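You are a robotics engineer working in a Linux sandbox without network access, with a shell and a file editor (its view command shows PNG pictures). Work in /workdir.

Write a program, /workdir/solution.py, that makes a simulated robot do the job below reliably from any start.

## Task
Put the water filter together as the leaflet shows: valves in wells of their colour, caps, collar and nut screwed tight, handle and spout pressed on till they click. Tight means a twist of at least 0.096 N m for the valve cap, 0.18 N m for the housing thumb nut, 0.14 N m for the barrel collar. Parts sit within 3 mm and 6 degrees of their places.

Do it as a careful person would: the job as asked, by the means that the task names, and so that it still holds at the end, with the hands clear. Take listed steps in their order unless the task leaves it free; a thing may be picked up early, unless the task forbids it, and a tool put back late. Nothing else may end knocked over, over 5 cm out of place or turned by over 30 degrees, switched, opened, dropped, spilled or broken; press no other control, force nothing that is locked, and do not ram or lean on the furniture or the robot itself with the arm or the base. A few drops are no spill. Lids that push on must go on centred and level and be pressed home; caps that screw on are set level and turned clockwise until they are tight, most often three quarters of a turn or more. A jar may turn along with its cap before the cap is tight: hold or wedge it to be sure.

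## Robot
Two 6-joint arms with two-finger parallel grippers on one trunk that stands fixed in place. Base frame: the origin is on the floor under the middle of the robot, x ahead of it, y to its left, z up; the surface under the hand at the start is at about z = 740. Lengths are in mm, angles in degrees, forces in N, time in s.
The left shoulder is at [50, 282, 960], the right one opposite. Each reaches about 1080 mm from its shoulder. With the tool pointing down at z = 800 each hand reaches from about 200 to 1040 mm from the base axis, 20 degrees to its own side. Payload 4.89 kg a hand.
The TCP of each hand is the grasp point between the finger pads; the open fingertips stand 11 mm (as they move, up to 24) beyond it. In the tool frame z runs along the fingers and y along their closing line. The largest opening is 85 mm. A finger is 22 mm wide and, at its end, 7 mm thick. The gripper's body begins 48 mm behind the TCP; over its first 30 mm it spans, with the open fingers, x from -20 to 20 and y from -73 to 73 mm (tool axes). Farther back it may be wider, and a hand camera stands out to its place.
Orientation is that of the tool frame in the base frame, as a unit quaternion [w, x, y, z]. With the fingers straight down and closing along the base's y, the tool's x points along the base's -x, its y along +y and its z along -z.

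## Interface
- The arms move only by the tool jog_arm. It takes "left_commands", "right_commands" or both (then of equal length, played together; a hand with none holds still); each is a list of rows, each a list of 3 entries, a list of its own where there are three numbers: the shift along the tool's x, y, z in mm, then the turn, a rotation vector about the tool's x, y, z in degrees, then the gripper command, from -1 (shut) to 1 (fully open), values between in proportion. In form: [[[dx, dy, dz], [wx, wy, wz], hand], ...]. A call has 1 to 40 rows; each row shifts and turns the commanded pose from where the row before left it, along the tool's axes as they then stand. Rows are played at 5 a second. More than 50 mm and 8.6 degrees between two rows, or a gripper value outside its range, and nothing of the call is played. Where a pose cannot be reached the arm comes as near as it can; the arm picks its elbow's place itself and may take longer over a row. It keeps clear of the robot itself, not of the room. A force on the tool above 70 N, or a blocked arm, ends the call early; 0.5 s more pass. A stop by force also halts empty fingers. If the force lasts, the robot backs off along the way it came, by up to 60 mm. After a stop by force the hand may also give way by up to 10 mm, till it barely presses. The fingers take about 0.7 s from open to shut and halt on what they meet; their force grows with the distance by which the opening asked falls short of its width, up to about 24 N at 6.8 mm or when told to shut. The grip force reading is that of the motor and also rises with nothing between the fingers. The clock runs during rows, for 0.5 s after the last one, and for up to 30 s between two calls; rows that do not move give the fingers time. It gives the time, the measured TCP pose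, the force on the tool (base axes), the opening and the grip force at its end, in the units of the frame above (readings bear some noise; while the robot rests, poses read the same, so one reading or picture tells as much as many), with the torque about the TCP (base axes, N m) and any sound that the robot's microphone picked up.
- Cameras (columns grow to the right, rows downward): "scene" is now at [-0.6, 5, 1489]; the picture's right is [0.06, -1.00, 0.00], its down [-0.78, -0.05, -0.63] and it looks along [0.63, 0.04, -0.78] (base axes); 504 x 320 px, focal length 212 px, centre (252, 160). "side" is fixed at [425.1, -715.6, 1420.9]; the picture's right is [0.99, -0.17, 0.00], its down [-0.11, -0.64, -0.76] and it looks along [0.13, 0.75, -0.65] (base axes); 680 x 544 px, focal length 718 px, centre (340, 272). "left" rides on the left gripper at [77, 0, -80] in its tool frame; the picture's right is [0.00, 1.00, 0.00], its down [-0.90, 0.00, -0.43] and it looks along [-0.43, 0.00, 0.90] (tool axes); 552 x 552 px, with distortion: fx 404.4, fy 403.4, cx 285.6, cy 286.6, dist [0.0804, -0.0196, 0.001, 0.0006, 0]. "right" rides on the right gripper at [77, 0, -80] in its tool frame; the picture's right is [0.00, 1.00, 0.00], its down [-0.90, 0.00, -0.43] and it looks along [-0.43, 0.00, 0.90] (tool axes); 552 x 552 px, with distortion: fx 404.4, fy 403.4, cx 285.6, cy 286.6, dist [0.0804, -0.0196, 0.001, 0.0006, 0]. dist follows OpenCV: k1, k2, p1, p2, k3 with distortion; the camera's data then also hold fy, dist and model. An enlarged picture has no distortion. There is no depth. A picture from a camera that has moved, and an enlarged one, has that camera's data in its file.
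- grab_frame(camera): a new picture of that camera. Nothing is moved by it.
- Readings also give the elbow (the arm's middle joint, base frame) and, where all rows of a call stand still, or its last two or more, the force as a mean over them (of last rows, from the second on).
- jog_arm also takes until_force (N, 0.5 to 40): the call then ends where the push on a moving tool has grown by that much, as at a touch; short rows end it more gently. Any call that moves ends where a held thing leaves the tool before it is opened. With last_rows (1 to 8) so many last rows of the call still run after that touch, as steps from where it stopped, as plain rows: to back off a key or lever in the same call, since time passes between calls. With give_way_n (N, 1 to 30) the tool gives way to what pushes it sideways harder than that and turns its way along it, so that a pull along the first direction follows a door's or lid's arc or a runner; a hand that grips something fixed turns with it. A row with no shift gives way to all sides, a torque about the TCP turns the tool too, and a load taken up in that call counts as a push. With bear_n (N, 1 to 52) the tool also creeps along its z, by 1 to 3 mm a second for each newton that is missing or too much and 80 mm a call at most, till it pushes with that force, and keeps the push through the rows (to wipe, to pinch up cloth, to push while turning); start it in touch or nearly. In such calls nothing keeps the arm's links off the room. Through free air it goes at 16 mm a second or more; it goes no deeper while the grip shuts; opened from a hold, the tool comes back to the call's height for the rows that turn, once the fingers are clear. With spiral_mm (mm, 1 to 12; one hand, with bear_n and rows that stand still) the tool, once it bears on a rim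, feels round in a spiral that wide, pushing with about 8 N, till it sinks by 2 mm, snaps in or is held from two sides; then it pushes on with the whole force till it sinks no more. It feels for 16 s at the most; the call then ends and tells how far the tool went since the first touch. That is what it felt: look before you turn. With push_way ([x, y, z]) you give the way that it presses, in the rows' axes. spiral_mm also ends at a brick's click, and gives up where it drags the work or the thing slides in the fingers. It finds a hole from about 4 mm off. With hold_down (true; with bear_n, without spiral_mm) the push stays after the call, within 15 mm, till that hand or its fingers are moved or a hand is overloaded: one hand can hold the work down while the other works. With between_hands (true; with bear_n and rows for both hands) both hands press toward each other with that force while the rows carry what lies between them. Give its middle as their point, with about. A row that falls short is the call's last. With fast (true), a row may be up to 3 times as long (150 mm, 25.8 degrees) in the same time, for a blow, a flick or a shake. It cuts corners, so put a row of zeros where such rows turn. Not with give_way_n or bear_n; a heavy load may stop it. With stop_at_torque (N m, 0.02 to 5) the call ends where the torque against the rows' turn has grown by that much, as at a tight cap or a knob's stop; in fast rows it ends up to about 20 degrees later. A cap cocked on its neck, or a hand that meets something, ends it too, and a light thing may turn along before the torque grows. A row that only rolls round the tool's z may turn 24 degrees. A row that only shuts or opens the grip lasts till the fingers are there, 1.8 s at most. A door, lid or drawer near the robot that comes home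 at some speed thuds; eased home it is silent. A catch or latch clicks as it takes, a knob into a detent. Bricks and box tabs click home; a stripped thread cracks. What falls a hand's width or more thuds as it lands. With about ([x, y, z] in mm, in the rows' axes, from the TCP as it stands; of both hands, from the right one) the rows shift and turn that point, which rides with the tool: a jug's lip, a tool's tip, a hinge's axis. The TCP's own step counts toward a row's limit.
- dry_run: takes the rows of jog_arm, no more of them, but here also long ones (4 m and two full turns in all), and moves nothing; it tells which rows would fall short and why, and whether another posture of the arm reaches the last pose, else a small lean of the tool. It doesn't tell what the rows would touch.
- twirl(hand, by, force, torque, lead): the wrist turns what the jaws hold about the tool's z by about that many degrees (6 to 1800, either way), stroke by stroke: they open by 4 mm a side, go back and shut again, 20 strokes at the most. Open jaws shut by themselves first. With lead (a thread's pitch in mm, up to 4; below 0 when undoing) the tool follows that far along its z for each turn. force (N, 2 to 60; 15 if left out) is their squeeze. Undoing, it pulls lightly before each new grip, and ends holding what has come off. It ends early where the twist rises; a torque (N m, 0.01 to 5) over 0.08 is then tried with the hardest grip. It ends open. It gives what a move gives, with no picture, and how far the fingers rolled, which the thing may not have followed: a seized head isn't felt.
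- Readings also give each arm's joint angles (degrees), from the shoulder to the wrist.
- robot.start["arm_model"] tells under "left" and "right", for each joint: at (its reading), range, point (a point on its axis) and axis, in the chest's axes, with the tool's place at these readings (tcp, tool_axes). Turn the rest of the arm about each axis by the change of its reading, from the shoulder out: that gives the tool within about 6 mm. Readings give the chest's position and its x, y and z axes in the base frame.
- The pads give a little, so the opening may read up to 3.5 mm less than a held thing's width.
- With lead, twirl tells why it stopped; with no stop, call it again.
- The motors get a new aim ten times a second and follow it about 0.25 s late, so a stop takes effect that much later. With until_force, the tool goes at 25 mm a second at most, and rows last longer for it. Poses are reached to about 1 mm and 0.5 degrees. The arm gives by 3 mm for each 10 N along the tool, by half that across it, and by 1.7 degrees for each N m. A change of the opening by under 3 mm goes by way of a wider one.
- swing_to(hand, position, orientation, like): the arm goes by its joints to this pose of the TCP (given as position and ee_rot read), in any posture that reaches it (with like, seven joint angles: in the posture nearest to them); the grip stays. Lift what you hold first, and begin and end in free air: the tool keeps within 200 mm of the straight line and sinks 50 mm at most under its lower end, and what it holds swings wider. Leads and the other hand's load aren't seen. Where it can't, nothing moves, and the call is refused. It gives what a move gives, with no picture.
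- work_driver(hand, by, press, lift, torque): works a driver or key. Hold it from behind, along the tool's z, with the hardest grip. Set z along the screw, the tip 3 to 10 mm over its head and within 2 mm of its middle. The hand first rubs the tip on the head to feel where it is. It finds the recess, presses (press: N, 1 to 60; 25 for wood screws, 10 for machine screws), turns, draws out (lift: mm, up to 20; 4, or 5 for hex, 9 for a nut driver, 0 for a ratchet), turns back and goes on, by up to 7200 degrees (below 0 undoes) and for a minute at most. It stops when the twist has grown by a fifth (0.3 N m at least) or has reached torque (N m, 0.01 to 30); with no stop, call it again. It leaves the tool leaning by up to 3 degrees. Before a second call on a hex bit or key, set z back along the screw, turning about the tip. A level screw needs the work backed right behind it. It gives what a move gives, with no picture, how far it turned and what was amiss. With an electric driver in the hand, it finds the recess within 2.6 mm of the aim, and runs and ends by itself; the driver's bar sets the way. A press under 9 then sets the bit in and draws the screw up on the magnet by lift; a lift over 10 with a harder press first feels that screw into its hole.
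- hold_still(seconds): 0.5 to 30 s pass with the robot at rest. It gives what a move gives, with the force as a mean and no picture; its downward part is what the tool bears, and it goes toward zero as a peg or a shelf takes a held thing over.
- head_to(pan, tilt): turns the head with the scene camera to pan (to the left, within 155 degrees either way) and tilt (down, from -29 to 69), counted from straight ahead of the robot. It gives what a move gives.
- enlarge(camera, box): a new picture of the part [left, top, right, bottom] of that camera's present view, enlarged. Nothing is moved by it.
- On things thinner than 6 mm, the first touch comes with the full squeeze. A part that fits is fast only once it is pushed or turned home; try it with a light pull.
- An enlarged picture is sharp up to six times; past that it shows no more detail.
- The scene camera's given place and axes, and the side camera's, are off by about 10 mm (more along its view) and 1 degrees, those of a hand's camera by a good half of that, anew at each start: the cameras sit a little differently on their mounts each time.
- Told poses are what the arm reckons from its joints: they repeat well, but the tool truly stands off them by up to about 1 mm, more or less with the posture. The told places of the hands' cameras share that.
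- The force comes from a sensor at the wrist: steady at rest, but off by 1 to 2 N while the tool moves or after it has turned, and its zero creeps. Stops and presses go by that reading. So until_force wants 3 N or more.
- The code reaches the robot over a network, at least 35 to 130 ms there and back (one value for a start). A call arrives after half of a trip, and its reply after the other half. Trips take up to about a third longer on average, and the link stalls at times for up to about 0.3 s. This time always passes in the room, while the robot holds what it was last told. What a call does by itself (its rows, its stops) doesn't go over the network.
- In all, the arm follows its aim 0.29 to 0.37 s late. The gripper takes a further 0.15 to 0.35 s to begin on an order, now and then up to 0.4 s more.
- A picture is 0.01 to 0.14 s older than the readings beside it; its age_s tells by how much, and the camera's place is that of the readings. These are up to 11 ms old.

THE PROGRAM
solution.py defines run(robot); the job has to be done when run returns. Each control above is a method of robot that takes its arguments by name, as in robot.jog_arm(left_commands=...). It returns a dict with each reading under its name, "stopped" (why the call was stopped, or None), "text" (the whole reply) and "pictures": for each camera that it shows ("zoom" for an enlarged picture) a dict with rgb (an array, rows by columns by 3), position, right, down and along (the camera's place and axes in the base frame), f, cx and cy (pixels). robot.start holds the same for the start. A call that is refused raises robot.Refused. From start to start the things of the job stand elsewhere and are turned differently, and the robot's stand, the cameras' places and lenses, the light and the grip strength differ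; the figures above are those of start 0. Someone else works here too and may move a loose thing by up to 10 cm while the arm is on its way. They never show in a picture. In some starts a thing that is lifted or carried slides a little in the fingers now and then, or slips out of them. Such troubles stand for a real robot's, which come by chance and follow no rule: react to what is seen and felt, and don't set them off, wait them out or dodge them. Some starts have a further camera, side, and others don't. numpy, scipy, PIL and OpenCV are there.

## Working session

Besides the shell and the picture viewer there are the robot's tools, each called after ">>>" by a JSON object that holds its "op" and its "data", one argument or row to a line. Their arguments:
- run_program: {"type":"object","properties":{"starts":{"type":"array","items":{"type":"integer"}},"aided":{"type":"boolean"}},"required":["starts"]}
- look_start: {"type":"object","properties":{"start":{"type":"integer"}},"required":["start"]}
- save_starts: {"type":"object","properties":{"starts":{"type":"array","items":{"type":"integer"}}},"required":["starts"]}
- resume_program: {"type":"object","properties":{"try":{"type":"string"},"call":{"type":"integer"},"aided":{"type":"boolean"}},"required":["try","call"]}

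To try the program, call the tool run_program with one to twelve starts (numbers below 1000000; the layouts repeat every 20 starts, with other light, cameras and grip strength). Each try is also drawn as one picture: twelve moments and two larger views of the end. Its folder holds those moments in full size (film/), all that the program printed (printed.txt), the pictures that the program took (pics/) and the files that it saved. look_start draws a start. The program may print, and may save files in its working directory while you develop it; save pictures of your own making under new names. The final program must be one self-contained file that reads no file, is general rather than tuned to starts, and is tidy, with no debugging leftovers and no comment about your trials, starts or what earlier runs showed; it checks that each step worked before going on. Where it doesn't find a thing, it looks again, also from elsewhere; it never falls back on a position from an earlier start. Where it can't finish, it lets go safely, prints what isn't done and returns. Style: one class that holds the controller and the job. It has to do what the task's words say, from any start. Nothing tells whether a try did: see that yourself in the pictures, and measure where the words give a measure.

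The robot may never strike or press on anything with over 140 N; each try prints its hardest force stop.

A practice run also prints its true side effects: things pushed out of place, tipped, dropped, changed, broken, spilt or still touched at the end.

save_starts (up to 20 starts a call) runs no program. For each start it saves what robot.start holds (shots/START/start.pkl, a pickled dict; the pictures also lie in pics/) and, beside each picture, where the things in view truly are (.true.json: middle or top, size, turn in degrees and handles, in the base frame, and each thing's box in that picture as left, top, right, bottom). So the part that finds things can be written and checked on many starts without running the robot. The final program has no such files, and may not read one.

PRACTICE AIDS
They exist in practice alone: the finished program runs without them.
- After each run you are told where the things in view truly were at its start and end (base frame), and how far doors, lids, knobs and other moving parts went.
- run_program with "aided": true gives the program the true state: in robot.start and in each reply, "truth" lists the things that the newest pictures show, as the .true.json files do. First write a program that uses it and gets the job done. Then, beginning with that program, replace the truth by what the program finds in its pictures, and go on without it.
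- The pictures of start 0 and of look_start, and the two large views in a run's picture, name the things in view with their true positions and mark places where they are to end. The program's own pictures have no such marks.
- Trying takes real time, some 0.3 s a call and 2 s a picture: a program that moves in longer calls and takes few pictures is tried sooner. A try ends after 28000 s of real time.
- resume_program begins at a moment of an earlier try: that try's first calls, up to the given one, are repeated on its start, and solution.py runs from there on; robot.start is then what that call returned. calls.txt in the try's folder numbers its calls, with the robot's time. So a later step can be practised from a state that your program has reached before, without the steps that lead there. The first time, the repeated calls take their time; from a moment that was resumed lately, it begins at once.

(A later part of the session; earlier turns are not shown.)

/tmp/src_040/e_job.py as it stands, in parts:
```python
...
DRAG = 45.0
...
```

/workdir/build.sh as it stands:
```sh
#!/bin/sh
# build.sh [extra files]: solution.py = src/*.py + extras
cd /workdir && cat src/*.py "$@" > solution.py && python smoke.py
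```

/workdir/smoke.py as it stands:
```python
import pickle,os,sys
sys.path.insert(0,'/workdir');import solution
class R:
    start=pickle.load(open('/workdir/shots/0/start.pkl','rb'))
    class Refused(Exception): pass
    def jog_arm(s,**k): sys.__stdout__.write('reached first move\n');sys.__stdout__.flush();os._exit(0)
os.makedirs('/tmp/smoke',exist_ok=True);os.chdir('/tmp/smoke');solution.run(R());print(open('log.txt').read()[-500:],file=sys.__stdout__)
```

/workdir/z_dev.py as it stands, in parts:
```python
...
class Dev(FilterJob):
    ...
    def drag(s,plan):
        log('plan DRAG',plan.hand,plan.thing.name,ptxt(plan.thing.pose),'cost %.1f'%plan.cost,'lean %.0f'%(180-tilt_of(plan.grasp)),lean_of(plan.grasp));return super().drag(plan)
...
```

```bash
cd /workdir && cat src/c_edges.py src/d_find.py
```

```text
# ---------------------------------------------------------------- fitting shapes to pictures


def make_view(picture):
    """A picture freed of distortion, with the place that its camera is told to have."""
    rgb = np.asarray(picture["rgb"], np.float32)
    free = np.ones(rgb.shape[:2], np.uint8)
    f, cx, cy = picture["f"], picture["cx"] - 0.5, picture["cy"] - 0.5
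    if picture.get("dist") is not None:
        lens = np.array([[f, 0, cx], [0, picture.get("fy", f), cy], [0, 0, 1]])
        ideal = np.array([[f, 0, cx], [0, f, cy], [0, 0, 1]])
        maps = cv2.initUndistortRectifyMap(lens, np.array(picture["dist"], float), None, ideal,
                                           rgb.shape[1::-1], cv2.CV_32FC1)
        rgb = cv2.remap(rgb, *maps, cv2.INTER_CUBIC, borderMode=cv2.BORDER_REPLICATE).clip(0, 255)
        free = cv2.remap(free, *maps, cv2.INTER_NEAREST)
    axes = Rotation.from_matrix(np.c_[picture["right"], picture["down"], picture["along"]]).as_matrix()
    told = frame(picture["position"], axes)
    return Bag(rgb=rgb, f=f, centre=np.array([cx, cy]), told=told, pose=told, free=free)


def project(view, points):
    """Pixels of points given in the camera's frame."""
    return view.centre + view.f * points[..., :2] / np.maximum(points[..., 2:], 1.0)


def scale(view, place):
    """Pixels to a millimetre at a place."""
    return view.f / np.linalg.norm(place - view.pose[:3, 3])


def lookup(image, pixels, smooth=True):
    """Values of an image at pixels of any array shape; zero outside of it."""
    flat = pixels.reshape(-1, 2).astype(np.float32)
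    grid = np.resize(flat, (len(flat) // 1024 + 1, 1024, 2))
    found = cv2.remap(image, grid, None, cv2.INTER_LINEAR if smooth else cv2.INTER_NEAREST)
    return found.reshape((-1,) + image.shape[2:])[:len(flat)].reshape(pixels.shape[:-1] + image.shape[2:])


def unhidden(shape, points, eye):
    """Which points are not behind a turned body of the shape, seen from the eye."""
    cones = [(x, *a, *b) for x, profile in shape.lathes + shape.hiders for a, b in zip(profile, profile[1:])]
    x, r0, z0, r1, z1 = np.array(cones, float).T
    z1 = np.where(z1 == z0, z0 + 1e-3, z1)
    ray = unit(eye - points)
    px, py, pz = points[:, :1] - x, points[:, 1:2], points[:, 2:]
    dx, dy, dz = ray[:, :1], ray[:, 1:2], ray[:, 2:]
    slope = (r1 - r0) / (z1 - z0)
    radius = r0 + slope * (pz - z0)
    a = dx ** 2 + dy ** 2 - (slope * dz) ** 2 + 1e-12
    b = px * dx + py * dy - radius * slope * dz
    square = b ** 2 - a * (px ** 2 + py ** 2 - radius ** 2)
    hit = np.zeros(square.shape, bool)
    for sign in (-1, 1):
        way = (-b + sign * np.sqrt(np.maximum(square, 0))) / a
        share = (pz + way * dz - z0) / (z1 - z0)
        hit |= (square > 0) & (way > 0.3) & (share >= 0) & (share <= 1)
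    return ~hit.any(1)


def outline(shape, eye, spacing):
    """Points and directions of the edges that a shape shows to an eye, in the shape's frame."""
    points, ways = [], []
    for x, profile in shape.lathes:
        for r, z in set(profile):
            if r > 0:
                angle = np.linspace(0, 2 * np.pi, max(12, int(6.3 * r / spacing)), endpoint=False)
                points.append(np.c_[x + r * np.cos(angle), r * np.sin(angle), z + 0 * angle])
                ways.append(np.c_[-np.sin(angle), np.cos(angle), 0 * angle])
        far, bearing = np.hypot(eye[0] - x, eye[1]), np.arctan2(eye[1], eye[0] - x)
        for (r0, z0), (r1, z1) in zip(profile, profile[1:]):
            level = r0 + (r1 - r0) * (eye[2] - z0) / max(z1 - z0, 1e-6)
            if z1 - z0 > 2 and abs(level) < far:
                for angle in bearing + np.arccos(level / far) * np.array([-1, 1]):
                    low, high = (np.array([x + r * np.cos(angle), r * np.sin(angle), z])
                                 for r, z in ((r0, z0), (r1, z1)))
                    count = max(1, int((z1 - z0) * far / np.hypot(far, eye[2] - z0) / spacing))
                    points.append(low + np.outer((np.arange(count) + 0.5) / count, high - low))
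                    ways.append(np.tile(unit(high - low), (count, 1)))
    for radius, path in shape.tubes:
        middle, way = (path[1:] + path[:-1]) / 2, unit(np.diff(path, axis=0))
        side = radius * unit(np.cross(way, eye - middle))
        points += [middle + side, middle - side]
        ways += [way, way]
    points, ways = np.vstack(points), np.vstack(ways)
    seen = unhidden(shape, points, eye)
    return points[seen], ways[seen]


def edges_in(view, shape, pose):
    """Visible edge points of a shape at a pose in the camera's frame, their pixels and normals."""
    eye = inverse(pose)[:3, 3]
    points, ways = outline(shape, eye, max(0.7, 1.5 * np.linalg.norm(eye) / view.f))
    pixels = project(view, carry(pose, points))
    along = unit(project(view, carry(pose, points + 0.1 * ways)) - pixels)
    inside = ((pixels > 5) & (pixels < np.array(view.free.shape[::-1]) - 6)).all(1)
    keep = inside & (lookup(view.free, pixels, False) > 0)
    return Bag(points=points[keep], pixels=pixels[keep], normals=along[keep][:, ::-1] * [1, -1],
               share=keep.mean() if len(keep) else 0.0)


def contrast(before, after):
    """Strength of the step between two colours, weighted up in the dark."""
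    return np.linalg.norm(after - before, axis=-1) / np.sqrt((after + before).mean(-1) / 2 + 12)


def crossings(view, edges, reach):
    """Offsets along each normal of the four strongest steps in colour (far off where there is none)."""
    offsets = np.arange(-reach - 1.5, reach + 1.6, 0.5)
    line = edges.pixels[:, None] + offsets[:, None] * edges.normals[:, None]
    beside = edges.normals[:, None, ::-1] * [1, -1]
    colour = sum(lookup(view.rgb, line + k * beside) for k in (-1.2, 0, 1.2)) / 3
    power = contrast(colour[:, :-4], colour[:, 4:])
    left, middle, right = power[:, :-2], power[:, 1:-1], power[:, 2:]
    around = cv2.dilate(middle, np.ones((1, 11), np.uint8))
    peak = (middle >= left) & (middle > right) & (middle > 1.0) & (middle > 0.3 * around)
    place = offsets[3:-3] + 0.25 * (left - right) / np.minimum(left - 2 * middle + right, -1e-6)
    best = np.argsort(-middle * peak, axis=1)[:, :4]
    return (np.take_along_axis(np.where(peak, place, 99.0), best, 1),
            np.take_along_axis(np.minimum(middle / 3.0, 1.0), best, 1))


def fit(sights, start, leeway, reaches=(4, 2.5), mean=None):
    """Parameters that lay the shapes' edges on the pictures' edges.

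    Each sight is (view, shape, function from the parameters to the shape's pose in the camera's
    frame). Leeway is how far each parameter may be expected to lie from its mean.
    """
    x, leeway = np.array(start, float), np.array(leeway, float)
    mean = x.copy() if mean is None else np.array(mean, float)
    result = Bag(x=x, match=0.0, share=0.0, count=0)
    for reach in reaches:
        slopes, places, powers, shares = [], [], [], []
        for view, shape, pose_of in sights:
            edges = edges_in(view, shape, pose_of(x))
            shares.append(edges.share)
            if len(edges.points) < 8:
                continue
            moved = [project(view, carry(pose_of(x + 0.01 * e), edges.points)) for e in np.eye(len(x))]
            slopes.append(np.stack([((m - edges.pixels) * edges.normals).sum(1) / 0.01 for m in moved], 1))
            place, power = crossings(view, edges, reach)
            places.append(place)
            powers.append(power)
        if not slopes:
            return result
        slope, place, power = np.vstack(slopes), np.vstack(places), np.vstack(powers)
        change, rows = np.zeros(len(x)), np.arange(len(slope))
        for width in np.geomspace(reach / 2, 0.5, 8):
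            miss = place - (slope @ change)[:, None]
            weights = power / (1 + (miss / width) ** 2) ** 2
            pick = weights.argmax(1)
            weight = 2.0 * weights[rows, pick]
            normal = slope.T @ (slope * weight[:, None]) + np.diag(leeway ** -2)
            change = np.linalg.solve(normal, slope.T @ (weight * place[rows, pick]) + (mean - x) / leeway ** 2)
        x = x + change
        result = Bag(x=x, match=float((np.abs(miss).min(1) < 0.9).mean()), share=float(np.mean(shares)),
                     count=len(miss))
    return result


def refine(views, shape, pose, leeway, reach=3.0):
    """The pose near a given one that fits the views best.

    Leeway gives the shifts and the turns about the base axes that may be expected, reach how far
    (mm) the edges may lie off.
    """
    pivot = carry(pose, shape.middle)

    def moved(x):
        return frame(pivot + x[:3], spin(x[3:])) @ frame(-pivot) @ pose

    widest = max(4.0, reach * max(scale(view, pivot) for view in views))
    result = fit([(view, shape, lambda x, eye=inverse(view.pose): eye @ moved(x)) for view in views], np.zeros(6),
                 np.maximum(leeway, 1e-3), np.geomspace(widest, 2.5, 2 + int(np.log2(widest / 3))))
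    result.pose = moved(result.x)
    return result


def support(view, shape, pose, shifts, blur):
    """How well a picture's edges bear out a shape at each of some shifts."""
    eye = inverse(view.pose)
    edges = edges_in(view, shape, eye @ frame(shifts.mean(0)) @ pose)
    if len(edges.points) < 12:
        return np.zeros(len(shifts))
    some = slice(None, None, len(edges.points) // 150 + 1)
    pixels = project(view, carry(eye @ pose, edges.points[some]) + (shifts @ eye[:3, :3].T)[:, None])
    side = max(1.3, blur * scale(view, pose[:3, 3])) * edges.normals[some]
    power = contrast(lookup(view.rgb, pixels - side), lookup(view.rgb, pixels + side))
    return (power ** 2 / (power ** 2 + 5.0)).mean(1)


def slide(views, shape, pose, shifts, blur=1.3):
    """That shift of a shape which the views bear out best."""
    scores = sum(support(view, shape, pose, shifts, blur) for view in views)
    return Bag(match=scores.max(), pose=frame(shifts[scores.argmax()]) @ pose)


def ranked(fits):
    """Fits with the best first."""
    return sorted(fits, key=lambda found: -found.match)


def best_of(fits):
    return max(fits, key=lambda found: found.match, default=Bag(match=0.0))


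def cover(view, pose, *hulls):
    """Mask of the pixels covered by convex bodies, each given by its points in a frame."""
    mask = np.zeros_like(view.free)
    for points in hulls:
        pixels = project(view, carry(inverse(view.pose) @ pose, points)).clip(-9999, 9999)
        cv2.fillConvexPoly(mask, cv2.convexHull(pixels.round().astype(np.int32)), 1)
    return mask


def silhouette(view, shape, pose, flats=True):
    """Mask of the pixels that the turned bodies of a shape cover, with or without their flat rings."""
    return cover(view, pose, *(np.vstack([circle(r, 32) + (x, 0, z) for r, z in (a, b)])
                               for x, profile in shape.lathes for a, b in zip(profile, profile[1:])
                               if flats or a[1] != b[1]))


# ---------------------------------------------------------------- finding things

LOOSE = (3, 3, 3, 4, 4, 4)


def tints(view):
    """Log ratios of red to green and of green to blue, and log brightness."""
    logs = np.log(cv2.GaussianBlur(view.rgb, (0, 0), 0.9) + 8)
    return np.dstack([logs[..., 0] - logs[..., 1], logs[..., 1] - logs[..., 2], logs.max(2)])


def wood_tint(view):
    """The commonest brownish tint of a picture."""
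    values = tints(view)[::3, ::3].reshape(-1, 3)
    values = values[values[:, 2] >= np.percentile(values[:, 2], 50)]
    counts, reds, greens = np.histogram2d(values[:, 0], values[:, 1], 24, [(0.03, 0.27), (0.18, 0.46)])
    i, j = np.unravel_index(cv2.blur(counts, (3, 3)).argmax(), counts.shape)
    off = np.abs(values[:, :2] - (reds[i], greens[j])).max(1)
    return np.median(values[off <= off.min() + 0.04], axis=0)


def colours(view, wood):
    """Masks of the colours that the job's things have, judged against the table's wood."""
    red, green, light = np.moveaxis(tints(view) - wood, 2, 0)
    masks = {
        "wood": (np.abs(red - 0.01) < 0.06) & (np.abs(green - 0.01) < 0.08) & (light > -0.9),
        "red": (red > 0.45) & (green < 0.22),
        "orange": (red > 0.36) & (green > 0.28),
        "yellow": (red < 0.33) & (green > 0.35),
        "teal": (red < -0.5) & (green > -0.42),
        "blue": (red < -0.25) & (green < -0.5),
        "black": (np.abs(red + 0.1) < 0.12) & (green < -0.1) & (light < -0.6),
        "pale": (np.abs(red + 0.1) < 0.08) & (green < -0.09) & (light > -0.45),
    }
    return {name: mask.astype(np.uint8) & view.free for name, mask in masks.items()}


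CELL = 3.0
CORNER = np.array([60.0, -810.0])
CELLS = (380, 540)
GROUND = lattice(*(CORNER[i] + CELL * np.arange(CELLS[i]) for i in (0, 1)), [TABLE]).reshape(*CELLS, 3)


def cells(points):
    """Where places lie on a chart of the table, as its pixels."""
    return ((np.asarray(points)[..., :2] - CORNER) / CELL)[..., ::-1]


def stamp(chart, place, radius, value):
    cv2.circle(chart, cells(place).round().astype(int).tolist(), round(radius / CELL), float(value), -1)


def disc(radius):
    return cv2.getStructuringElement(cv2.MORPH_ELLIPSE, (2 * int(radius / CELL) + 1,) * 2)


def charted(view, mask, height=0.0):
    """A mask on the chart of the table, raised to a height, as it lies in a view."""
    plane = inverse(view.pose) @ frame(GROUND[0, 0] + (0, 0, height), CELL * np.eye(3)[:, [1, 0, 2]])
    lens = np.array([[view.f, 0, view.centre[0]], [0, view.f, view.centre[1]], [0, 0, 1]])
    return cv2.warpPerspective(np.uint8(mask), lens @ plane[:3, [0, 1, 3]], view.free.shape[::-1])


def chart_table(views):
    """What covers the table, its stretch in front of the leaflet, the leaflet's heights and the table's far edge."""
    bare = sum(lookup(view.colours["wood"], project(view, carry(inverse(view.pose), GROUND)), False) for view in views)
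    covered = cv2.medianBlur(np.uint8(bare == 0), 5)
    table = 1 - cv2.morphologyEx(cv2.medianBlur(covered, 13), cv2.MORPH_OPEN, np.ones((41, 41), np.uint8))
    near, far = (median_filter(mask.argmax(0), 81) for mask in (table, (table == 0) & (table.cumsum(0) > 20)))
    rows = np.arange(CELLS[0])[:, None]
    return Bag(covered=covered, usable=np.uint8((rows >= near) & (rows < far)), edge=GROUND[far.max(), 0, 0],
               leaflet=np.float32(np.clip(2 * CELL * (rows - far + 1), 0, 270) * (far > 0)))


def guess_base(chart):
    """The two poses of the base, end for end, that fit the likeliest oblong on the chart."""
    covered, best = chart.covered.astype(np.float32), (-np.inf, None)
    around = lattice(spread(170, CELL), spread(170, CELL), [0])
    for yaw in range(0, 180, 2):
        x, y, _ = np.abs(around @ spin((0, 0, yaw))).T
        inside = (x < 146) & (y < 39)
        border = (x < 161) & (y < 54) & ~inside
        pattern = (inside / inside.sum() - border / border.sum()).reshape(len(spread(170, CELL)), -1)
        _, score, _, (column, row) = cv2.minMaxLoc(cv2.filter2D(covered, -1, pattern))
        if score > best[0]:
            best = score, [upright(*GROUND[row, column], yaw + turn) for turn in (0, 180)]
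    return best[1]


def stands(kind, foot):
    """The poses in which a part stands upright at a height over the table."""
    return [upright(0, 0, TABLE + foot, yaw) for yaw in range(0, 360, 10 if kind.shape.tubes else 360)]


def falls(kind):
    """The poses in which a part may come to rest on the table."""
    tilted = [frame(axes=spin((0, 0, yaw)) @ spin((0, tilt, 0)) @ spin((0, 0, roll)))
              for tilt, roll in kind.lies for yaw in range(0, 360, 8)]
    return stands(kind, 0) + [on_table(kind, pose) for pose in (frame(axes=DOWN), *tilted)]


def seeing(views, kind, pose):
    """The views that have a part's middle in sight."""
    middle = carry(pose, [kind.shape.middle])
    return [view for view in views if lookup(view.free, project(view, carry(inverse(view.pose), middle)), False)[0]]


def refine_part(views, kind, pose, leeway, reach=3.0):
    """Refines a part's pose; one with a tube is tried at several turns, as the gleams on a tube mislead."""
    turns = sorted(spread(15, 2.5), key=abs) if kind.shape.tubes else [0]
    return best_of(refine(views, kind.shape, pose @ upright(0, 0, 0, turn), leeway, reach) for turn in turns)


def judge(views, kind, pose, leeway=LOOSE, reach=5.0, body=None):
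    """A part's fit near a pose; its match allows for each view's small error and needs the part's colour."""
    views, body = seeing(views, kind, pose) or views, body or kind.shape
    found = refine(views, body, pose, leeway, reach)
    masks = [silhouette(view, kind.shape, found.pose) & view.free for view in views]
    tinted = sum((view.colours[kind.colour] & mask).sum() for view, mask in zip(views, masks)) / max(1, np.sum(masks))
    weight = min(1.0, tinted / (0.15 if kind.colour == "pale" else 0.4), found.share / 0.5)
    if weight * found.match > 0.15:
        singles = [refine([view], body, found.pose, (1, 1, 0, 0, 0, 0), 1) for view in views]
        found.match = np.average([each.match if np.linalg.norm(each.x) < 1.5 else found.match for each in singles],
                                 weights=[each.count + 1 for each in singles])
    found.match *= weight
    return found


def patches(view, kind, chart, base):
    """Masks of where a part may show: by its colour over the table, and by being unlike the deck over that."""
    deck, tint = cover(view, base, PLATE[1::2] * (0.99, 0.95, 1)) & view.free, tints(view)
    odd = np.abs(tint - np.median(tint[deck > 0], axis=0)) @ (2, 2, 1) > 0.45 if deck.any() else deck
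    coloured = view.colours[kind.colour]
    return coloured & charted(view, chart.usable) & (1 - cover(view, base, PLATE, INLET)), coloured & deck & odd


def guesses(view, mask, kind, poses):
    """Those of some poses that fit best, shifted onto each patch of a mask."""
    eye, turn, span = view.pose[:3, 3], view.pose[:3, :3], spread(kind.radius + kind.height / 2, 1.5)
    shifts = lattice(span, span, [0])
    _, _, stats, middles = cv2.connectedComponentsWithStats(cv2.medianBlur(mask, 3))
    for area, middle in zip(stats[1:, 4], middles[1:]):
        ray = unit(turn @ np.r_[(middle - view.centre) / view.f, 1])
        tried = []
        for rest in poses:
            centre = carry(rest, kind.shape.middle)
            place = eye + ray * (centre[2] - eye[2]) / ray[2]
            if 0.35 * kind.radius ** 2 < area / scale(view, place) ** 2 * (ray @ turn[:, 2]) ** 3 < 9000:
                axis = np.outer(spread(kind.shape.middle[2], 5), rest[:3, 2])
                miss = np.linalg.norm(np.cross(shifts, ray)[:, None] + np.cross(axis, ray), axis=2).min(1)
                tried.append(slide([view], kind.shape, frame(place - centre) @ rest, shifts[miss < kind.radius + 4]))
        yield from (each.pose for each in ranked(tried)[:1 + len(tried) // 30])


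def find_standing(views, kind, chart, base):
    """Fits of a kind of part, standing as it is laid out, to the patches of its colour."""
    fits = []
    for view in views:
        for pose in guesses(view, view.colours[kind.colour], kind, stands(kind, kind.foot)):
            x, y, _ = np.abs(carry(inverse(base), pose[:3, 3]))
            known = any(np.allclose(pose, other.pose, atol=np.array([0.2, 0.2, 0.2, 2.5])) for other in fits)
            if not known and lookup(chart.usable, cells([pose[:3, 3]]), False)[0] and (x > 146 or y > 40):
                fits.append(judge(views, kind, pose, (3, 3, 0, 0, 0, 5)))
    return fits


def find_strayed(views, kind, chart, base):
    """Fits of a kind of part that stands or lies on the table or on something low, the best first."""
    fits = []
    for view in views:
        for mask in patches(view, kind, chart, base):
            for pose in guesses(view, mask, kind, falls(kind)):
                sight = view.pose[:3, 3] - carry(pose, kind.shape.middle)
                fits += [judge(views, kind, frame(sight * lift / sight[2]) @ pose) for lift in (0, DECK / 2, DECK)]
    return ranked(fits)


def meeting_place(views, kind, chart, base, near):
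    """The place near a given one where the views agree best on a lump of a part's colour."""
    places = near + lattice(*[spread(45, 3)] * 3)
    places = places[places[:, 2] > TABLE]
    votes = sum(lookup(cv2.GaussianBlur(np.float32(sum(patches(view, kind, chart, base))), (0, 0),
                                        0.5 * kind.radius * scale(view, near)),
                       project(view, carry(inverse(view.pose), places))) for view in views)
    return places[votes.argmax()]


def find_propped(views, kind, place):
    """The best fit of a part that leans any way, with its thick end near a place."""
    body, shifts = shape(*kind.shape.lathes), lattice(*[spread(8, 2)] * 3)
    thick = frame((0, 0, -np.mean([z for r, z in body.lathes[0][1] if r > 0.9 * kind.radius])))
    tried = [slide(views, body, frame(place, spin((0, 0, aim)) @ spin((0, tilt, 0))) @ thick, shifts)
             for tilt in range(0, 91 if kind.even else 181, 15)
             for aim in np.linspace(0, 360, 1 + int(25 * np.sin(np.radians(tilt))), endpoint=False)]
    fits = []
    for each in ranked(tried)[:10]:
        pose = refine(views, body, each.pose, LOOSE).pose
        rolled = [slide(views, kind.shape, pose @ roll, np.zeros((1, 3)), 2) for roll in stands(kind, -TABLE)]
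        fits.append(judge(views, kind, best_of(rolled).pose))
    return best_of(fits)


def right_way_round(views, kind, found):
    """A fit or the same end for end, whichever explains more edges; of an even part, the more upright one."""
    fits = [judge(views, kind, pose) for pose in (found.pose, end_for_end(kind, found.pose))]
    fits = [each for each in fits if extent(kind, each.pose)[0] > TABLE - 3] or fits
    return max(fits, key=lambda each: -tilt_of(each.pose) if kind.even else each.count * (each.match - 0.3))


def settled(kind, pose):
    """A measured pose, set plumb and onto the table or the deck where it nearly is so."""
    middle, axis = carry(pose, kind.shape.middle), pose[:3, 2]
    if abs(axis[2]) > np.cos(np.radians(4)):
        pose = frame(middle, spin(np.degrees(np.cross(axis, (0, 0, axis[2]))))) @ frame(-middle) @ pose
    miss = min((TABLE + floor - extent(kind, pose)[0] for floor in (0, DECK)), key=abs)
    return raised(pose, miss * (abs(miss) < 2.5))
```

```bash
cd /workdir && python - <<'EOF'
s=open('z_dev.py').read()
L=s.split('\n')
L=[l for l in L if 'def drag(' not in l and 'plan DRAG' not in l]
open('z_dev.py','w').write('\n'.join(L))
EOF
./build.sh && cp -r src /tmp/src_041 && python -m pyflakes solution.py 2>&1 | head; wc -l solution.py; md5sum solution.py; tail -5 solution.py
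```

```text
reached first move
python3.13: No module named pyflakes
1632 solution.py
15ce44875a4e932c68b621c5fef5fbdb  solution.py
        self.clear_hands(one)


def run(robot):
    FilterJob(robot).work()
```

>>> {"op": "run_program", "data": {
  "starts": [260,261,262,263,264,265,266,267,268,269,270,271]
}}

```text
start 260: the program ran to its end; ended at 1251 s after 823 calls; force stops 0; side effects: none; picture: runs/041_start260/film.png
truly, at the start (base frame, mm): filter base middle [616.0, -50.0, 801.0], turned -89.0 degrees; red valve middle [523.0, 103.0, 751.0], turned -133.0 degrees; blue valve middle [749.0, -7.0, 751.0], turned -108.0 degrees; seal middle [507.0, -141.0, 760.0], turned -123.0 degrees; seal middle [469.0, -200.0, 760.0], turned -123.0 degrees; carbon core middle [743.0, -52.0, 775.0], turned 64.0 degrees; ceramic element middle [713.0, -148.0, 775.0], turned -143.0 degrees; filter housing middle [466.0, -294.0, 782.0], turned -79.0 degrees; piston middle [701.0, 170.0, 806.0], turned -65.0 degrees; valve cap middle [457.0, 319.0, 753.0], turned -60.0 degrees; valve cap middle [518.0, 15.0, 753.0], turned 80.0 degrees; housing thumb nut middle [602.0, -247.0, 747.0], turned -63.0 degrees; barrel collar middle [569.0, 232.0, 748.0], turned -54.0 degrees; pump handle middle [426.0, 93.0, 756.0], turned -54.0 degrees; spout middle [636.0, -321.0, 771.0], turned -77.0 degrees; seal rest middle [488.0, -170.0, 753.0], turned -123.0 degrees
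truly, at the end (base frame, mm): filter base middle [615.0, -51.0, 801.0], turned -89.0 degrees; red valve middle [613.0, 62.0, 777.0], turned -162.0 degrees; blue valve middle [615.0, -58.0, 777.0], turned -58.0 degrees; seal middle [616.0, -122.0, 768.0], turned 170.0 degrees; seal middle [617.0, -122.0, 843.0], turned 102.0 degrees; carbon core middle [616.0, -121.0, 806.0], turned -5.0 degrees; ceramic element middle [616.0, -121.0, 806.0], turned 139.0 degrees; filter housing middle [616.0, -122.0, 808.0], turned -165.0 degrees; piston middle [615.0, 2.0, 822.0], turned -104.0 degrees; valve cap middle [613.0, 62.0, 780.0], turned -109.0 degrees; valve cap middle [615.0, -58.0, 780.0], turned -179.0 degrees; housing thumb nut middle [616.0, -122.0, 857.0], turned 78.0 degrees; barrel collar middle [614.0, 2.0, 840.0], turned -87.0 degrees; pump handle middle [615.0, 2.0, 881.0], turned -83.0 degrees; spout middle [618.0, -198.0, 801.0], turned -89.0 degrees
filter housing: the filter housing is no longer where it was

start 261: the program ran to its end; ended at 1126 s after 679 calls; force stops 0; side effects: none; picture: runs/041_start261/film.png
truly, at the start (base frame, mm): filter base middle [514.0, -76.0, 801.0], turned 81.0 degrees; red valve middle [646.0, 231.0, 751.0], turned 40.0 degrees; blue valve middle [424.0, -47.0, 751.0], turned -117.0 degrees; seal middle [368.0, -149.0, 760.0], turned -74.0 degrees; seal middle [387.0, -217.0, 760.0], turned -74.0 degrees; carbon core middle [322.0, -295.0, 775.0], turned 98.0 degrees; ceramic element middle [433.0, -298.0, 775.0], turned -92.0 degrees; filter housing middle [611.0, -312.0, 782.0], turned 149.0 degrees; piston middle [577.0, 242.0, 806.0], turned -107.0 degrees; valve cap middle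 [390.0, 233.0, 753.0], turned 167.0 degrees; valve cap middle [383.0, 298.0, 753.0], turned 67.0 degrees; housing thumb nut middle [376.0, -318.0, 747.0], turned 3.0 degrees; barrel collar middle [536.0, 379.0, 748.0], turned 119.0 degrees; pump handle middle [377.0, 108.0, 756.0], turned 38.0 degrees; spout middle [523.0, 160.0, 771.0], turned 31.0 degrees; seal rest middle [378.0, -183.0, 753.0], turned -74.0 degrees
truly, at the end (base frame, mm): filter base middle [513.0, -76.0, 801.0], turned 81.0 degrees; red valve middle [495.0, -187.0, 777.0], turned 171.0 degrees; blue valve middle [513.0, -69.0, 777.0], turned -156.0 degrees; seal middle [524.0, -6.0, 768.0], turned -101.0 degrees; seal middle [524.0, -5.0, 843.0], turned -78.0 degrees; carbon core middle [523.0, -6.0, 806.0], turned 138.0 degrees; ceramic element middle [524.0, -5.0, 806.0], turned -72.0 degrees; filter housing middle [524.0, -5.0, 808.0], turned 155.0 degrees; piston middle [504.0, -128.0, 822.0], turned -66.0 degrees; valve cap middle [514.0, -69.0, 780.0], turned 147.0 degrees; valve cap middle [495.0, -188.0, 780.0], turned -178.0 degrees; housing thumb nut middle [524.0, -6.0, 857.0], turned -41.0 degrees; barrel collar middle [505.0, -128.0, 840.0], turned 150.0 degrees; pump handle middle [504.0, -128.0, 881.0], turned 29.0 degrees; spout middle [536.0, 70.0, 801.0], turned 81.0 degrees

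start 262: the program ran to its end; ended at 1258 s after 768 calls; force stops 0; side effects: none; picture: runs/041_start262/film.png
truly, at the start (base frame, mm): filter base middle [604.0, -5.0, 801.0], turned -92.0 degrees; red valve middle [395.0, 415.0, 751.0], turned 118.0 degrees; blue valve middle [434.0, 261.0, 751.0], turned -3.0 degrees; seal middle [397.0, -51.0, 760.0], turned -70.0 degrees; seal middle [421.0, -117.0, 760.0], turned -70.0 degrees; carbon core middle [515.0, -259.0, 775.0], turned -14.0 degrees; ceramic element middle [508.0, -170.0, 775.0], turned -157.0 degrees; filter housing middle [380.0, -347.0, 782.0], turned -158.0 degrees; piston middle [702.0, 172.0, 806.0], turned -76.0 degrees; valve cap middle [490.0, 203.0, 753.0], turned 0.0 degrees; valve cap middle [596.0, 184.0, 753.0], turned 3.0 degrees; housing thumb nut middle [427.0, -207.0, 747.0], turned -172.0 degrees; barrel collar middle [415.0, 319.0, 748.0], turned 162.0 degrees; pump handle middle [639.0, 261.0, 756.0], turned 128.0 degrees; spout middle [417.0, -271.0, 771.0], turned 41.0 degrees; piston stand middle [702.0, 172.0, 752.0], turned -76.0 degrees
truly, at the end (base frame, mm): filter base middle [603.0, -5.0, 801.0], turned -92.0 degrees; red valve middle [607.0, 108.0, 777.0], turned 47.0 degrees; blue valve middle [603.0, -12.0, 777.0], turned 124.0 degrees; seal middle [601.0, -77.0, 768.0], turned -93.0 degrees; seal middle [601.0, -76.0, 843.0], turned -76.0 degrees; carbon core middle [601.0, -76.0, 806.0], turned 33.0 degrees; ceramic element middle [601.0, -77.0, 806.0], turned -136.0 degrees; filter housing middle [601.0, -76.0, 808.0], turned -135.0 degrees; piston middle [604.0, 48.0, 822.0], turned -16.0 degrees; valve cap middle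 [603.0, -12.0, 780.0], turned 138.0 degrees; valve cap middle [607.0, 108.0, 780.0], turned 2.0 degrees; housing thumb nut middle [601.0, -76.0, 857.0], turned 63.0 degrees; barrel collar middle [605.0, 48.0, 840.0], turned -161.0 degrees; pump handle middle [604.0, 48.0, 881.0], turned 176.0 degrees; spout middle [598.0, -153.0, 801.0], turned -92.0 degrees
blue valve: the blue valve is no longer where it was

start 263: the program ran to its end; ended at 1091 s after 662 calls; force stops 0; side effects: none; picture: runs/041_start263/film.png
truly, at the start (base frame, mm): filter base middle [646.0, -6.0, 801.0], turned 76.0 degrees; red valve middle [825.0, -47.0, 751.0], turned 91.0 degrees; blue valve middle [650.0, 179.0, 751.0], turned 78.0 degrees; seal middle [522.0, -89.0, 760.0], turned -90.0 degrees; seal middle [522.0, -159.0, 760.0], turned -90.0 degrees; carbon core middle [476.0, -234.0, 775.0], turned 107.0 degrees; ceramic element middle [615.0, -347.0, 775.0], turned -77.0 degrees; filter housing middle [797.0, -291.0, 782.0], turned 26.0 degrees; piston middle [783.0, 205.0, 806.0], turned -78.0 degrees; valve cap middle [680.0, 327.0, 753.0], turned 75.0 degrees; valve cap middle [875.0, 338.0, 753.0], turned 156.0 degrees; housing thumb nut middle [764.0, -125.0, 747.0], turned 26.0 degrees; barrel collar middle [503.0, 80.0, 748.0], turned 78.0 degrees; pump handle middle [499.0, 316.0, 756.0], turned -34.0 degrees; spout middle [512.0, 201.0, 771.0], turned 170.0 degrees; piston stand middle [783.0, 205.0, 752.0], turned -78.0 degrees
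truly, at the end (base frame, mm): filter base middle [645.0, -6.0, 801.0], turned 76.0 degrees; red valve middle [617.0, -115.0, 777.0], turned -173.0 degrees; blue valve middle [647.0, 1.0, 777.0], turned 104.0 degrees; seal middle [663.0, 63.0, 768.0], turned -3.0 degrees; seal middle [663.0, 63.0, 843.0], turned -48.0 degrees; carbon core middle [663.0, 63.0, 806.0], turned 132.0 degrees; ceramic element middle [664.0, 62.0, 806.0], turned -50.0 degrees; filter housing middle [663.0, 63.0, 808.0], turned 25.0 degrees; piston middle [632.0, -58.0, 822.0], turned -40.0 degrees; valve cap middle [647.0, 1.0, 780.0], turned 11.0 degrees; valve cap middle [617.0, -115.0, 780.0], turned -78.0 degrees; housing thumb nut middle [663.0, 63.0, 857.0], turned -47.0 degrees; barrel collar middle [632.0, -57.0, 840.0], turned 53.0 degrees; pump handle middle [632.0, -58.0, 881.0], turned 2.0 degrees; spout middle [682.0, 137.0, 801.0], turned 76.0 degrees

start 264: the program ran to its end; ended at 1068 s after 703 calls; force stops 0; side effects: none; picture: runs/041_start264/film.png
truly, at the start (base frame, mm): filter base middle [590.0, 94.0, 801.0], turned -83.0 degrees; red valve middle [325.0, 111.0, 751.0], turned 133.0 degrees; blue valve middle [431.0, 73.0, 751.0], turned 38.0 degrees; seal middle [384.0, -37.0, 760.0], turned -94.0 degrees; seal middle [379.0, -107.0, 760.0], turned -94.0 degrees; carbon core middle [560.0, -123.0, 775.0], turned -115.0 degrees; ceramic element middle [632.0, -154.0, 775.0], turned -144.0 degrees; filter housing middle [460.0, -140.0, 782.0], turned -90.0 degrees; piston middle [607.0, 348.0, 806.0], turned -126.0 degrees; valve cap middle [385.0, 259.0, 753.0], turned -139.0 degrees; valve cap middle [324.0, 172.0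, 753.0], turned 40.0 degrees; housing thumb nut middle [497.0, 93.0, 747.0], turned 70.0 degrees; barrel collar middle [402.0, 418.0, 748.0], turned 92.0 degrees; pump handle middle [504.0, 474.0, 756.0], turned 30.0 degrees; spout middle [387.0, -234.0, 771.0], turned 49.0 degrees; piston stand middle [607.0, 348.0, 752.0], turned -126.0 degrees
truly, at the end (base frame, mm): filter base middle [591.0, 94.0, 801.0], turned -83.0 degrees; red valve middle [577.0, 206.0, 777.0], turned 110.0 degrees; blue valve middle [592.0, 86.0, 777.0], turned -156.0 degrees; seal middle [599.0, 23.0, 843.0], turned -130.0 degrees; seal middle [600.0, 23.0, 768.0], turned -79.0 degrees; carbon core middle [600.0, 23.0, 806.0], turned -178.0 degrees; ceramic element middle [600.0, 22.0, 806.0], turned 147.0 degrees; filter housing middle [600.0, 23.0, 808.0], turned -127.0 degrees; piston middle [585.0, 146.0, 822.0], turned -179.0 degrees; valve cap middle [578.0, 206.0, 780.0], turned 178.0 degrees; valve cap middle [592.0, 87.0, 780.0], turned -163.0 degrees; housing thumb nut middle [599.0, 23.0, 857.0], turned -63.0 degrees; barrel collar middle [585.0, 146.0, 840.0], turned 36.0 degrees; pump handle middle [585.0, 146.0, 881.0], turned -83.0 degrees; spout middle [608.0, -53.0, 801.0], turned -83.0 degrees; piston stand middle [607.0, 348.0, 752.0], turned -126.0 degrees

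start 265: the program ran to its end; ended at 1161 s after 702 calls; force stops 0; side effects: none; picture: runs/041_start265/film.png
truly, at the start (base frame, mm): filter base middle [444.0, 46.0, 801.0], turned -87.0 degrees; red valve middle [357.0, -200.0, 751.0], turned 3.0 degrees; blue valve middle [244.0, -2.0, 751.0], turned 39.0 degrees; seal middle [319.0, -28.0, 760.0], turned -90.0 degrees; seal middle [319.0, -98.0, 760.0], turned -90.0 degrees; carbon core middle [597.0, 66.0, 775.0], turned -124.0 degrees; ceramic element middle [568.0, -265.0, 775.0], turned -2.0 degrees; filter housing middle [543.0, 149.0, 782.0], turned 145.0 degrees; piston middle [524.0, 323.0, 806.0], turned -60.0 degrees; valve cap middle [606.0, 249.0, 753.0], turned -124.0 degrees; valve cap middle [272.0, 164.0, 753.0], turned 107.0 degrees; housing thumb nut middle [348.0, 189.0, 747.0], turned -72.0 degrees; barrel collar middle [423.0, 489.0, 748.0], turned -106.0 degrees; pump handle middle [313.0, 266.0, 756.0], turned 156.0 degrees; spout middle [413.0, 272.0, 771.0], turned 151.0 degrees; piston stand middle [524.0, 324.0, 752.0], turned -60.0 degrees
truly, at the end (base frame, mm): filter base middle [444.0, 47.0, 801.0], turned -88.0 degrees; red valve middle [438.0, 160.0, 777.0], turned 6.0 degrees; blue valve middle [444.0, 39.0, 777.0], turned 122.0 degrees; seal middle [447.0, -24.0, 768.0], turned 176.0 degrees; seal middle [447.0, -24.0, 843.0], turned 157.0 degrees; carbon core middle [447.0, -24.0, 806.0], turned -153.0 degrees; ceramic element middle [446.0, -24.0, 806.0], turned -68.0 degrees; filter housing middle [447.0, -23.0, 808.0], turned 84.0 degrees; piston middle [441.0, 100.0, 822.0], turned -108.0 degrees; valve cap middle [439.0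, 160.0, 780.0], turned -175.0 degrees; valve cap middle [444.0, 40.0, 780.0], turned -171.0 degrees; housing thumb nut middle [447.0, -24.0, 857.0], turned 123.0 degrees; barrel collar middle [441.0, 100.0, 840.0], turned 177.0 degrees; pump handle middle [441.0, 100.0, 881.0], turned 109.0 degrees; spout middle [450.0, -101.0, 801.0], turned -87.0 degrees; piston stand middle [524.0, 324.0, 752.0], turned -60.0 degrees
housing thumb nut: the housing thumb nut is no longer where it was

start 266: the program ran to its end; ended at 1914 s after 895 calls; force stops 0; side effects: none; picture: runs/041_start266/film.png
truly, at the start (base frame, mm): filter base middle [591.0, 81.0, 801.0], turned -65.0 degrees; red valve middle [370.0, 243.0, 751.0], turned 79.0 degrees; blue valve middle [366.0, 188.0, 751.0], turned -17.0 degrees; seal middle [439.0, 3.0, 760.0], turned -90.0 degrees; seal middle [440.0, -67.0, 760.0], turned -90.0 degrees; carbon core middle [419.0, 161.0, 775.0], turned -21.0 degrees; ceramic element middle [358.0, 54.0, 775.0], turned -11.0 degrees; filter housing middle [527.0, -303.0, 782.0], turned 96.0 degrees; piston middle [568.0, 308.0, 806.0], turned -59.0 degrees; valve cap middle [630.0, 389.0, 753.0], turned -86.0 degrees; valve cap middle [568.0, 431.0, 753.0], turned 74.0 degrees; housing thumb nut middle [374.0, -185.0, 747.0], turned 89.0 degrees; barrel collar middle [481.0, 477.0, 748.0], turned 41.0 degrees; pump handle middle [608.0, 528.0, 756.0], turned -178.0 degrees; spout middle [349.0, -66.0, 771.0], turned -22.0 degrees; seal rest middle [439.0, -32.0, 753.0], turned -90.0 degrees
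truly, at the end (base frame, mm): filter base middle [589.0, 82.0, 801.0], turned -65.0 degrees; red valve middle [542.0, 184.0, 777.0], turned 64.0 degrees; blue valve middle [592.0, 75.0, 777.0], turned 80.0 degrees; seal middle [619.0, 17.0, 843.0], turned -133.0 degrees; seal middle [619.0, 17.0, 768.0], turned -75.0 degrees; carbon core middle [619.0, 17.0, 806.0], turned -27.0 degrees; ceramic element middle [619.0, 17.0, 806.0], turned -24.0 degrees; filter housing middle [619.0, 17.0, 808.0], turned 34.0 degrees; piston middle [566.0, 130.0, 822.0], turned -84.0 degrees; valve cap middle [592.0, 75.0, 780.0], turned -21.0 degrees; valve cap middle [542.0, 184.0, 780.0], turned 25.0 degrees; housing thumb nut middle [619.0, 17.0, 857.0], turned 17.0 degrees; barrel collar middle [567.0, 130.0, 840.0], turned -15.0 degrees; pump handle middle [566.0, 130.0, 881.0], turned 56.0 degrees; spout middle [116.0, -123.0, 54.0], turned 96.0 degrees; piston stand middle [568.0, 308.0, 752.0], turned -59.0 degrees
spout: the spout slipped out of the fingers
spout: the spout slipped out of the fingers
spout: no spout was found within reach
spout: the spout is no longer where it was
spout: something is no longer where it was
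spout: no spout was found within reach
spout: no spout was found within reach
Not done: spout on the nipple

start 267: the program ran to its end; ended at 983 s after 581 calls; force stops 0; side effects: none; picture: runs/041_start267/film.png
truly, at the start (base frame, mm): filter base middle [431.0, 70.0, 801.0], turned -91.0 degrees; red valve middle [257.0, 105.0, 751.0], turned 161.0 degrees; blue valve middle [467.0, 352.0, 751.0], turned -151.0 degrees; seal middle [329.0, -46.0, 760.0], turned -85.0 degrees; seal middle [336.0, -115.0, 760.0], turned -85.0 degrees; carbon core middle [503.0, 195.0, 775.0], turned -23.0 degrees; ceramic element middle [498.0, -166.0, 775.0], turned 161.0 degrees; filter housing middle [578.0, -2.0, 782.0], turned 13.0 degrees; piston middle [505.0, 275.0, 806.0], turned -96.0 degrees; valve cap middle [364.0, 382.0, 753.0], turned -10.0 degrees; valve cap middle [408.0, 269.0, 753.0], turned -110.0 degrees; housing thumb nut middle [250.0, -182.0, 747.0], turned -68.0 degrees; barrel collar middle [315.0, 296.0, 748.0], turned -81.0 degrees; pump handle middle [605.0, 310.0, 756.0], turned 98.0 degrees; spout middle [328.0, 139.0, 771.0], turned 110.0 degrees; leaflet middle [728.0, 2.0, 873.0], turned -89.0 degrees
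truly, at the end (base frame, mm): filter base middle [431.0, 70.0, 801.0], turned -92.0 degrees; red valve middle [434.0, 184.0, 777.0], turned 149.0 degrees; blue valve middle [431.0, 63.0, 777.0], turned -12.0 degrees; seal middle [429.0, -1.0, 768.0], turned 11.0 degrees; seal middle [429.0, -1.0, 843.0], turned -96.0 degrees; carbon core middle [429.0, -1.0, 806.0], turned 65.0 degrees; ceramic element middle [429.0, -1.0, 806.0], turned -176.0 degrees; filter housing middle [429.0, -1.0, 808.0], turned 0.0 degrees; piston middle [432.0, 123.0, 822.0], turned -47.0 degrees; valve cap middle [431.0, 63.0, 780.0], turned 99.0 degrees; valve cap middle [434.0, 183.0, 780.0], turned -152.0 degrees; housing thumb nut middle [429.0, -1.0, 857.0], turned -137.0 degrees; barrel collar middle [432.0, 123.0, 840.0], turned -32.0 degrees; pump handle middle [432.0, 123.0, 881.0], turned 148.0 degrees; spout middle [427.0, -77.0, 801.0], turned -92.0 degrees; piston stand middle [505.0, 275.0, 752.0], turned -96.0 degrees

start 268: the program ran to its end; ended at 1208 s after 756 calls; force stops 0; side effects: none; picture: runs/041_start268/film.png
truly, at the start (base frame, mm): filter base middle [658.0, 64.0, 801.0], turned -97.0 degrees; red valve middle [811.0, 349.0, 751.0], turned -58.0 degrees; blue valve middle [844.0, 296.0, 751.0], turned 11.0 degrees; seal middle [541.0, -39.0, 760.0], turned -90.0 degrees; seal middle [541.0, -109.0, 760.0], turned -90.0 degrees; carbon core middle [661.0, -131.0, 775.0], turned 98.0 degrees; ceramic element middle [527.0, -266.0, 775.0], turned 169.0 degrees; filter housing middle [716.0, -286.0, 782.0], turned -175.0 degrees; piston middle [644.0, 292.0, 806.0], turned -82.0 degrees; valve cap middle [442.0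, 248.0, 753.0], turned -22.0 degrees; valve cap middle [482.0, 132.0, 753.0], turned -167.0 degrees; housing thumb nut middle [748.0, -58.0, 747.0], turned 84.0 degrees; barrel collar middle [567.0, 397.0, 748.0], turned -10.0 degrees; pump handle middle [501.0, 308.0, 756.0], turned 179.0 degrees; spout middle [762.0, 213.0, 771.0], turned 172.0 degrees; piston stand middle [644.0, 292.0, 752.0], turned -82.0 degrees
truly, at the end (base frame, mm): filter base middle [657.0, 64.0, 801.0], turned -97.0 degrees; red valve middle [671.0, 176.0, 777.0], turned -145.0 degrees; blue valve middle [656.0, 56.0, 777.0], turned 155.0 degrees; seal middle [648.0, -6.0, 843.0], turned -110.0 degrees; seal middle [648.0, -6.0, 768.0], turned -91.0 degrees; carbon core middle [648.0, -7.0, 806.0], turned 130.0 degrees; ceramic element middle [648.0, -7.0, 806.0], turned -167.0 degrees; filter housing middle [649.0, -6.0, 808.0], turned -167.0 degrees; piston middle [664.0, 116.0, 822.0], turned -39.0 degrees; valve cap middle [671.0, 176.0, 780.0], turned -70.0 degrees; valve cap middle [656.0, 57.0, 780.0], turned -24.0 degrees; housing thumb nut middle [649.0, -7.0, 857.0], turned 68.0 degrees; barrel collar middle [664.0, 117.0, 840.0], turned 24.0 degrees; pump handle middle [664.0, 116.0, 881.0], turned -138.0 degrees; spout middle [640.0, -83.0, 801.0], turned -96.0 degrees
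housing thumb nut: the housing thumb nut is no longer where it was

start 269: the program ran to its end; ended at 1044 s after 647 calls; force stops 0; side effects: none; picture: runs/041_start269/film.png
truly, at the start (base frame, mm): filter base middle [514.0, -44.0, 801.0], turned -92.0 degrees; red valve middle [415.0, 92.0, 751.0], turned -47.0 degrees; blue valve middle [633.0, -250.0, 751.0], turned -159.0 degrees; seal middle [356.0, -160.0, 760.0], turned -67.0 degrees; seal middle [383.0, -224.0, 760.0], turned -67.0 degrees; carbon core middle [438.0, -90.0, 775.0], turned -26.0 degrees; ceramic element middle [629.0, -175.0, 775.0], turned -157.0 degrees; filter housing middle [653.0, 6.0, 782.0], turned 163.0 degrees; piston middle [448.0, 225.0, 806.0], turned -92.0 degrees; valve cap middle [363.0, 48.0, 753.0], turned 17.0 degrees; valve cap middle [432.0, 142.0, 753.0], turned 105.0 degrees; housing thumb nut middle [478.0, -298.0, 747.0], turned 165.0 degrees; barrel collar middle [363.0, 298.0, 748.0], turned 176.0 degrees; pump handle middle [619.0, -83.0, 756.0], turned -169.0 degrees; spout middle [353.0, 118.0, 771.0], turned 180.0 degrees; piston stand middle [448.0, 225.0, 752.0], turned -92.0 degrees
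truly, at the end (base frame, mm): filter base middle [513.0, -48.0, 801.0], turned -92.0 degrees; red valve middle [518.0, 64.0, 777.0], turned -39.0 degrees; blue valve middle [513.0, -55.0, 777.0], turned -91.0 degrees; seal middle [510.0, -118.0, 843.0], turned -74.0 degrees; seal middle [510.0, -118.0, 768.0], turned 16.0 degrees; carbon core middle [510.0, -119.0, 806.0], turned -7.0 degrees; ceramic element middle [510.0, -119.0, 806.0], turned -134.0 degrees; filter housing middle [510.0, -118.0, 808.0], turned -163.0 degrees; piston middle [516.0, 5.0, 822.0], turned -30.0 degrees; valve cap middle [513.0, -55.0, 780.0], turned 84.0 degrees; valve cap middle [518.0, 65.0, 780.0], turned 23.0 degrees; housing thumb nut middle [510.0, -119.0, 857.0], turned 110.0 degrees; barrel collar middle [515.0, 5.0, 840.0], turned -136.0 degrees; pump handle middle [516.0, 5.0, 881.0], turned 59.0 degrees; spout middle [507.0, -195.0, 801.0], turned -92.0 degrees; piston stand middle [448.0, 225.0, 752.0], turned -92.0 degrees

start 270: the program ran to its end; ended at 1040 s after 627 calls; force stops 0; side effects: none; picture: runs/041_start270/film.png
truly, at the start (base frame, mm): filter base middle [530.0, 95.0, 801.0], turned -75.0 degrees; red valve middle [393.0, 73.0, 751.0], turned 22.0 degrees; blue valve middle [246.0, -28.0, 751.0], turned 147.0 degrees; seal middle [308.0, 21.0, 760.0], turned -79.0 degrees; seal middle [321.0, -48.0, 760.0], turned -79.0 degrees; carbon core middle [322.0, -145.0, 775.0], turned 165.0 degrees; ceramic element middle [393.0, -246.0, 775.0], turned 169.0 degrees; filter housing middle [621.0, -146.0, 782.0], turned -90.0 degrees; piston middle [390.0, 288.0, 806.0], turned -92.0 degrees; valve cap middle [321.0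, 506.0, 753.0], turned 50.0 degrees; valve cap middle [264.0, 322.0, 753.0], turned 16.0 degrees; housing thumb nut middle [529.0, -250.0, 747.0], turned 69.0 degrees; barrel collar middle [537.0, 427.0, 748.0], turned 52.0 degrees; pump handle middle [554.0, 301.0, 756.0], turned -110.0 degrees; spout middle [402.0, -124.0, 771.0], turned 135.0 degrees; leaflet middle [775.0, 48.0, 873.0], turned -86.0 degrees
truly, at the end (base frame, mm): filter base middle [529.0, 94.0, 801.0], turned -75.0 degrees; red valve middle [500.0, 203.0, 777.0], turned 16.0 degrees; blue valve middle [531.0, 87.0, 777.0], turned -139.0 degrees; seal middle [547.0, 25.0, 768.0], turned -78.0 degrees; seal middle [547.0, 25.0, 843.0], turned -98.0 degrees; carbon core middle [547.0, 26.0, 806.0], turned 180.0 degrees; ceramic element middle [547.0, 25.0, 806.0], turned 107.0 degrees; filter housing middle [546.0, 25.0, 808.0], turned -168.0 degrees; piston middle [516.0, 145.0, 822.0], turned -128.0 degrees; valve cap middle [531.0, 87.0, 780.0], turned -21.0 degrees; valve cap middle [500.0, 203.0, 780.0], turned -38.0 degrees; housing thumb nut middle [547.0, 25.0, 857.0], turned -66.0 degrees; barrel collar middle [516.0, 145.0, 840.0], turned -3.0 degrees; pump handle middle [516.0, 145.0, 881.0], turned -145.0 degrees; spout middle [566.0, -49.0, 801.0], turned -75.0 degrees; piston stand middle [390.0, 288.0, 752.0], turned -92.0 degrees

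start 271: the program ran to its end; ended at 1242 s after 736 calls; force stops 0; side effects: none; picture: runs/041_start271/film.png
truly, at the start (base frame, mm): filter base middle [702.0, 62.0, 801.0], turned 120.0 degrees; red valve middle [740.0, 397.0, 751.0], turned 154.0 degrees; blue valve middle [691.0, -126.0, 751.0], turned -162.0 degrees; seal middle [525.0, -79.0, 760.0], turned -109.0 degrees; seal middle [502.0, -145.0, 760.0], turned -109.0 degrees; carbon core middle [777.0, -264.0, 775.0], turned 0.0 degrees; ceramic element middle [675.0, -323.0, 775.0], turned 7.0 degrees; filter housing middle [651.0, -204.0, 782.0], turned 18.0 degrees; piston middle [656.0, 290.0, 806.0], turned -81.0 degrees; valve cap middle [535.0, 139.0, 753.0], turned 97.0 degrees; valve cap middle [501.0, 208.0, 753.0], turned 60.0 degrees; housing thumb nut middle [728.0, -220.0, 747.0], turned -26.0 degrees; barrel collar middle [743.0, 285.0, 748.0], turned -6.0 degrees; pump handle middle [460.0, 143.0, 756.0], turned 29.0 degrees; spout middle [560.0, 351.0, 771.0], turned 57.0 degrees; seal rest middle [514.0, -112.0, 753.0], turned -109.0 degrees
truly, at the end (base frame, mm): filter base middle [701.0, 62.0, 801.0], turned 120.0 degrees; red valve middle [756.0, -36.0, 777.0], turned -117.0 degrees; blue valve middle [697.0, 68.0, 777.0], turned 106.0 degrees; seal middle [666.0, 123.0, 768.0], turned -50.0 degrees; seal middle [666.0, 123.0, 843.0], turned -133.0 degrees; carbon core middle [666.0, 124.0, 806.0], turned -19.0 degrees; ceramic element middle [665.0, 124.0, 806.0], turned -25.0 degrees; filter housing middle [666.0, 124.0, 808.0], turned -46.0 degrees; piston middle [728.0, 16.0, 822.0], turned -100.0 degrees; valve cap middle [697.0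, 68.0, 780.0], turned 97.0 degrees; valve cap middle [757.0, -36.0, 780.0], turned 179.0 degrees; housing thumb nut middle [666.0, 124.0, 857.0], turned -158.0 degrees; barrel collar middle [727.0, 16.0, 840.0], turned -27.0 degrees; pump handle middle [728.0, 16.0, 881.0], turned 29.0 degrees; spout middle [628.0, 190.0, 801.0], turned 120.0 degrees
blue valve: the blue valve slipped out of the fingers
```

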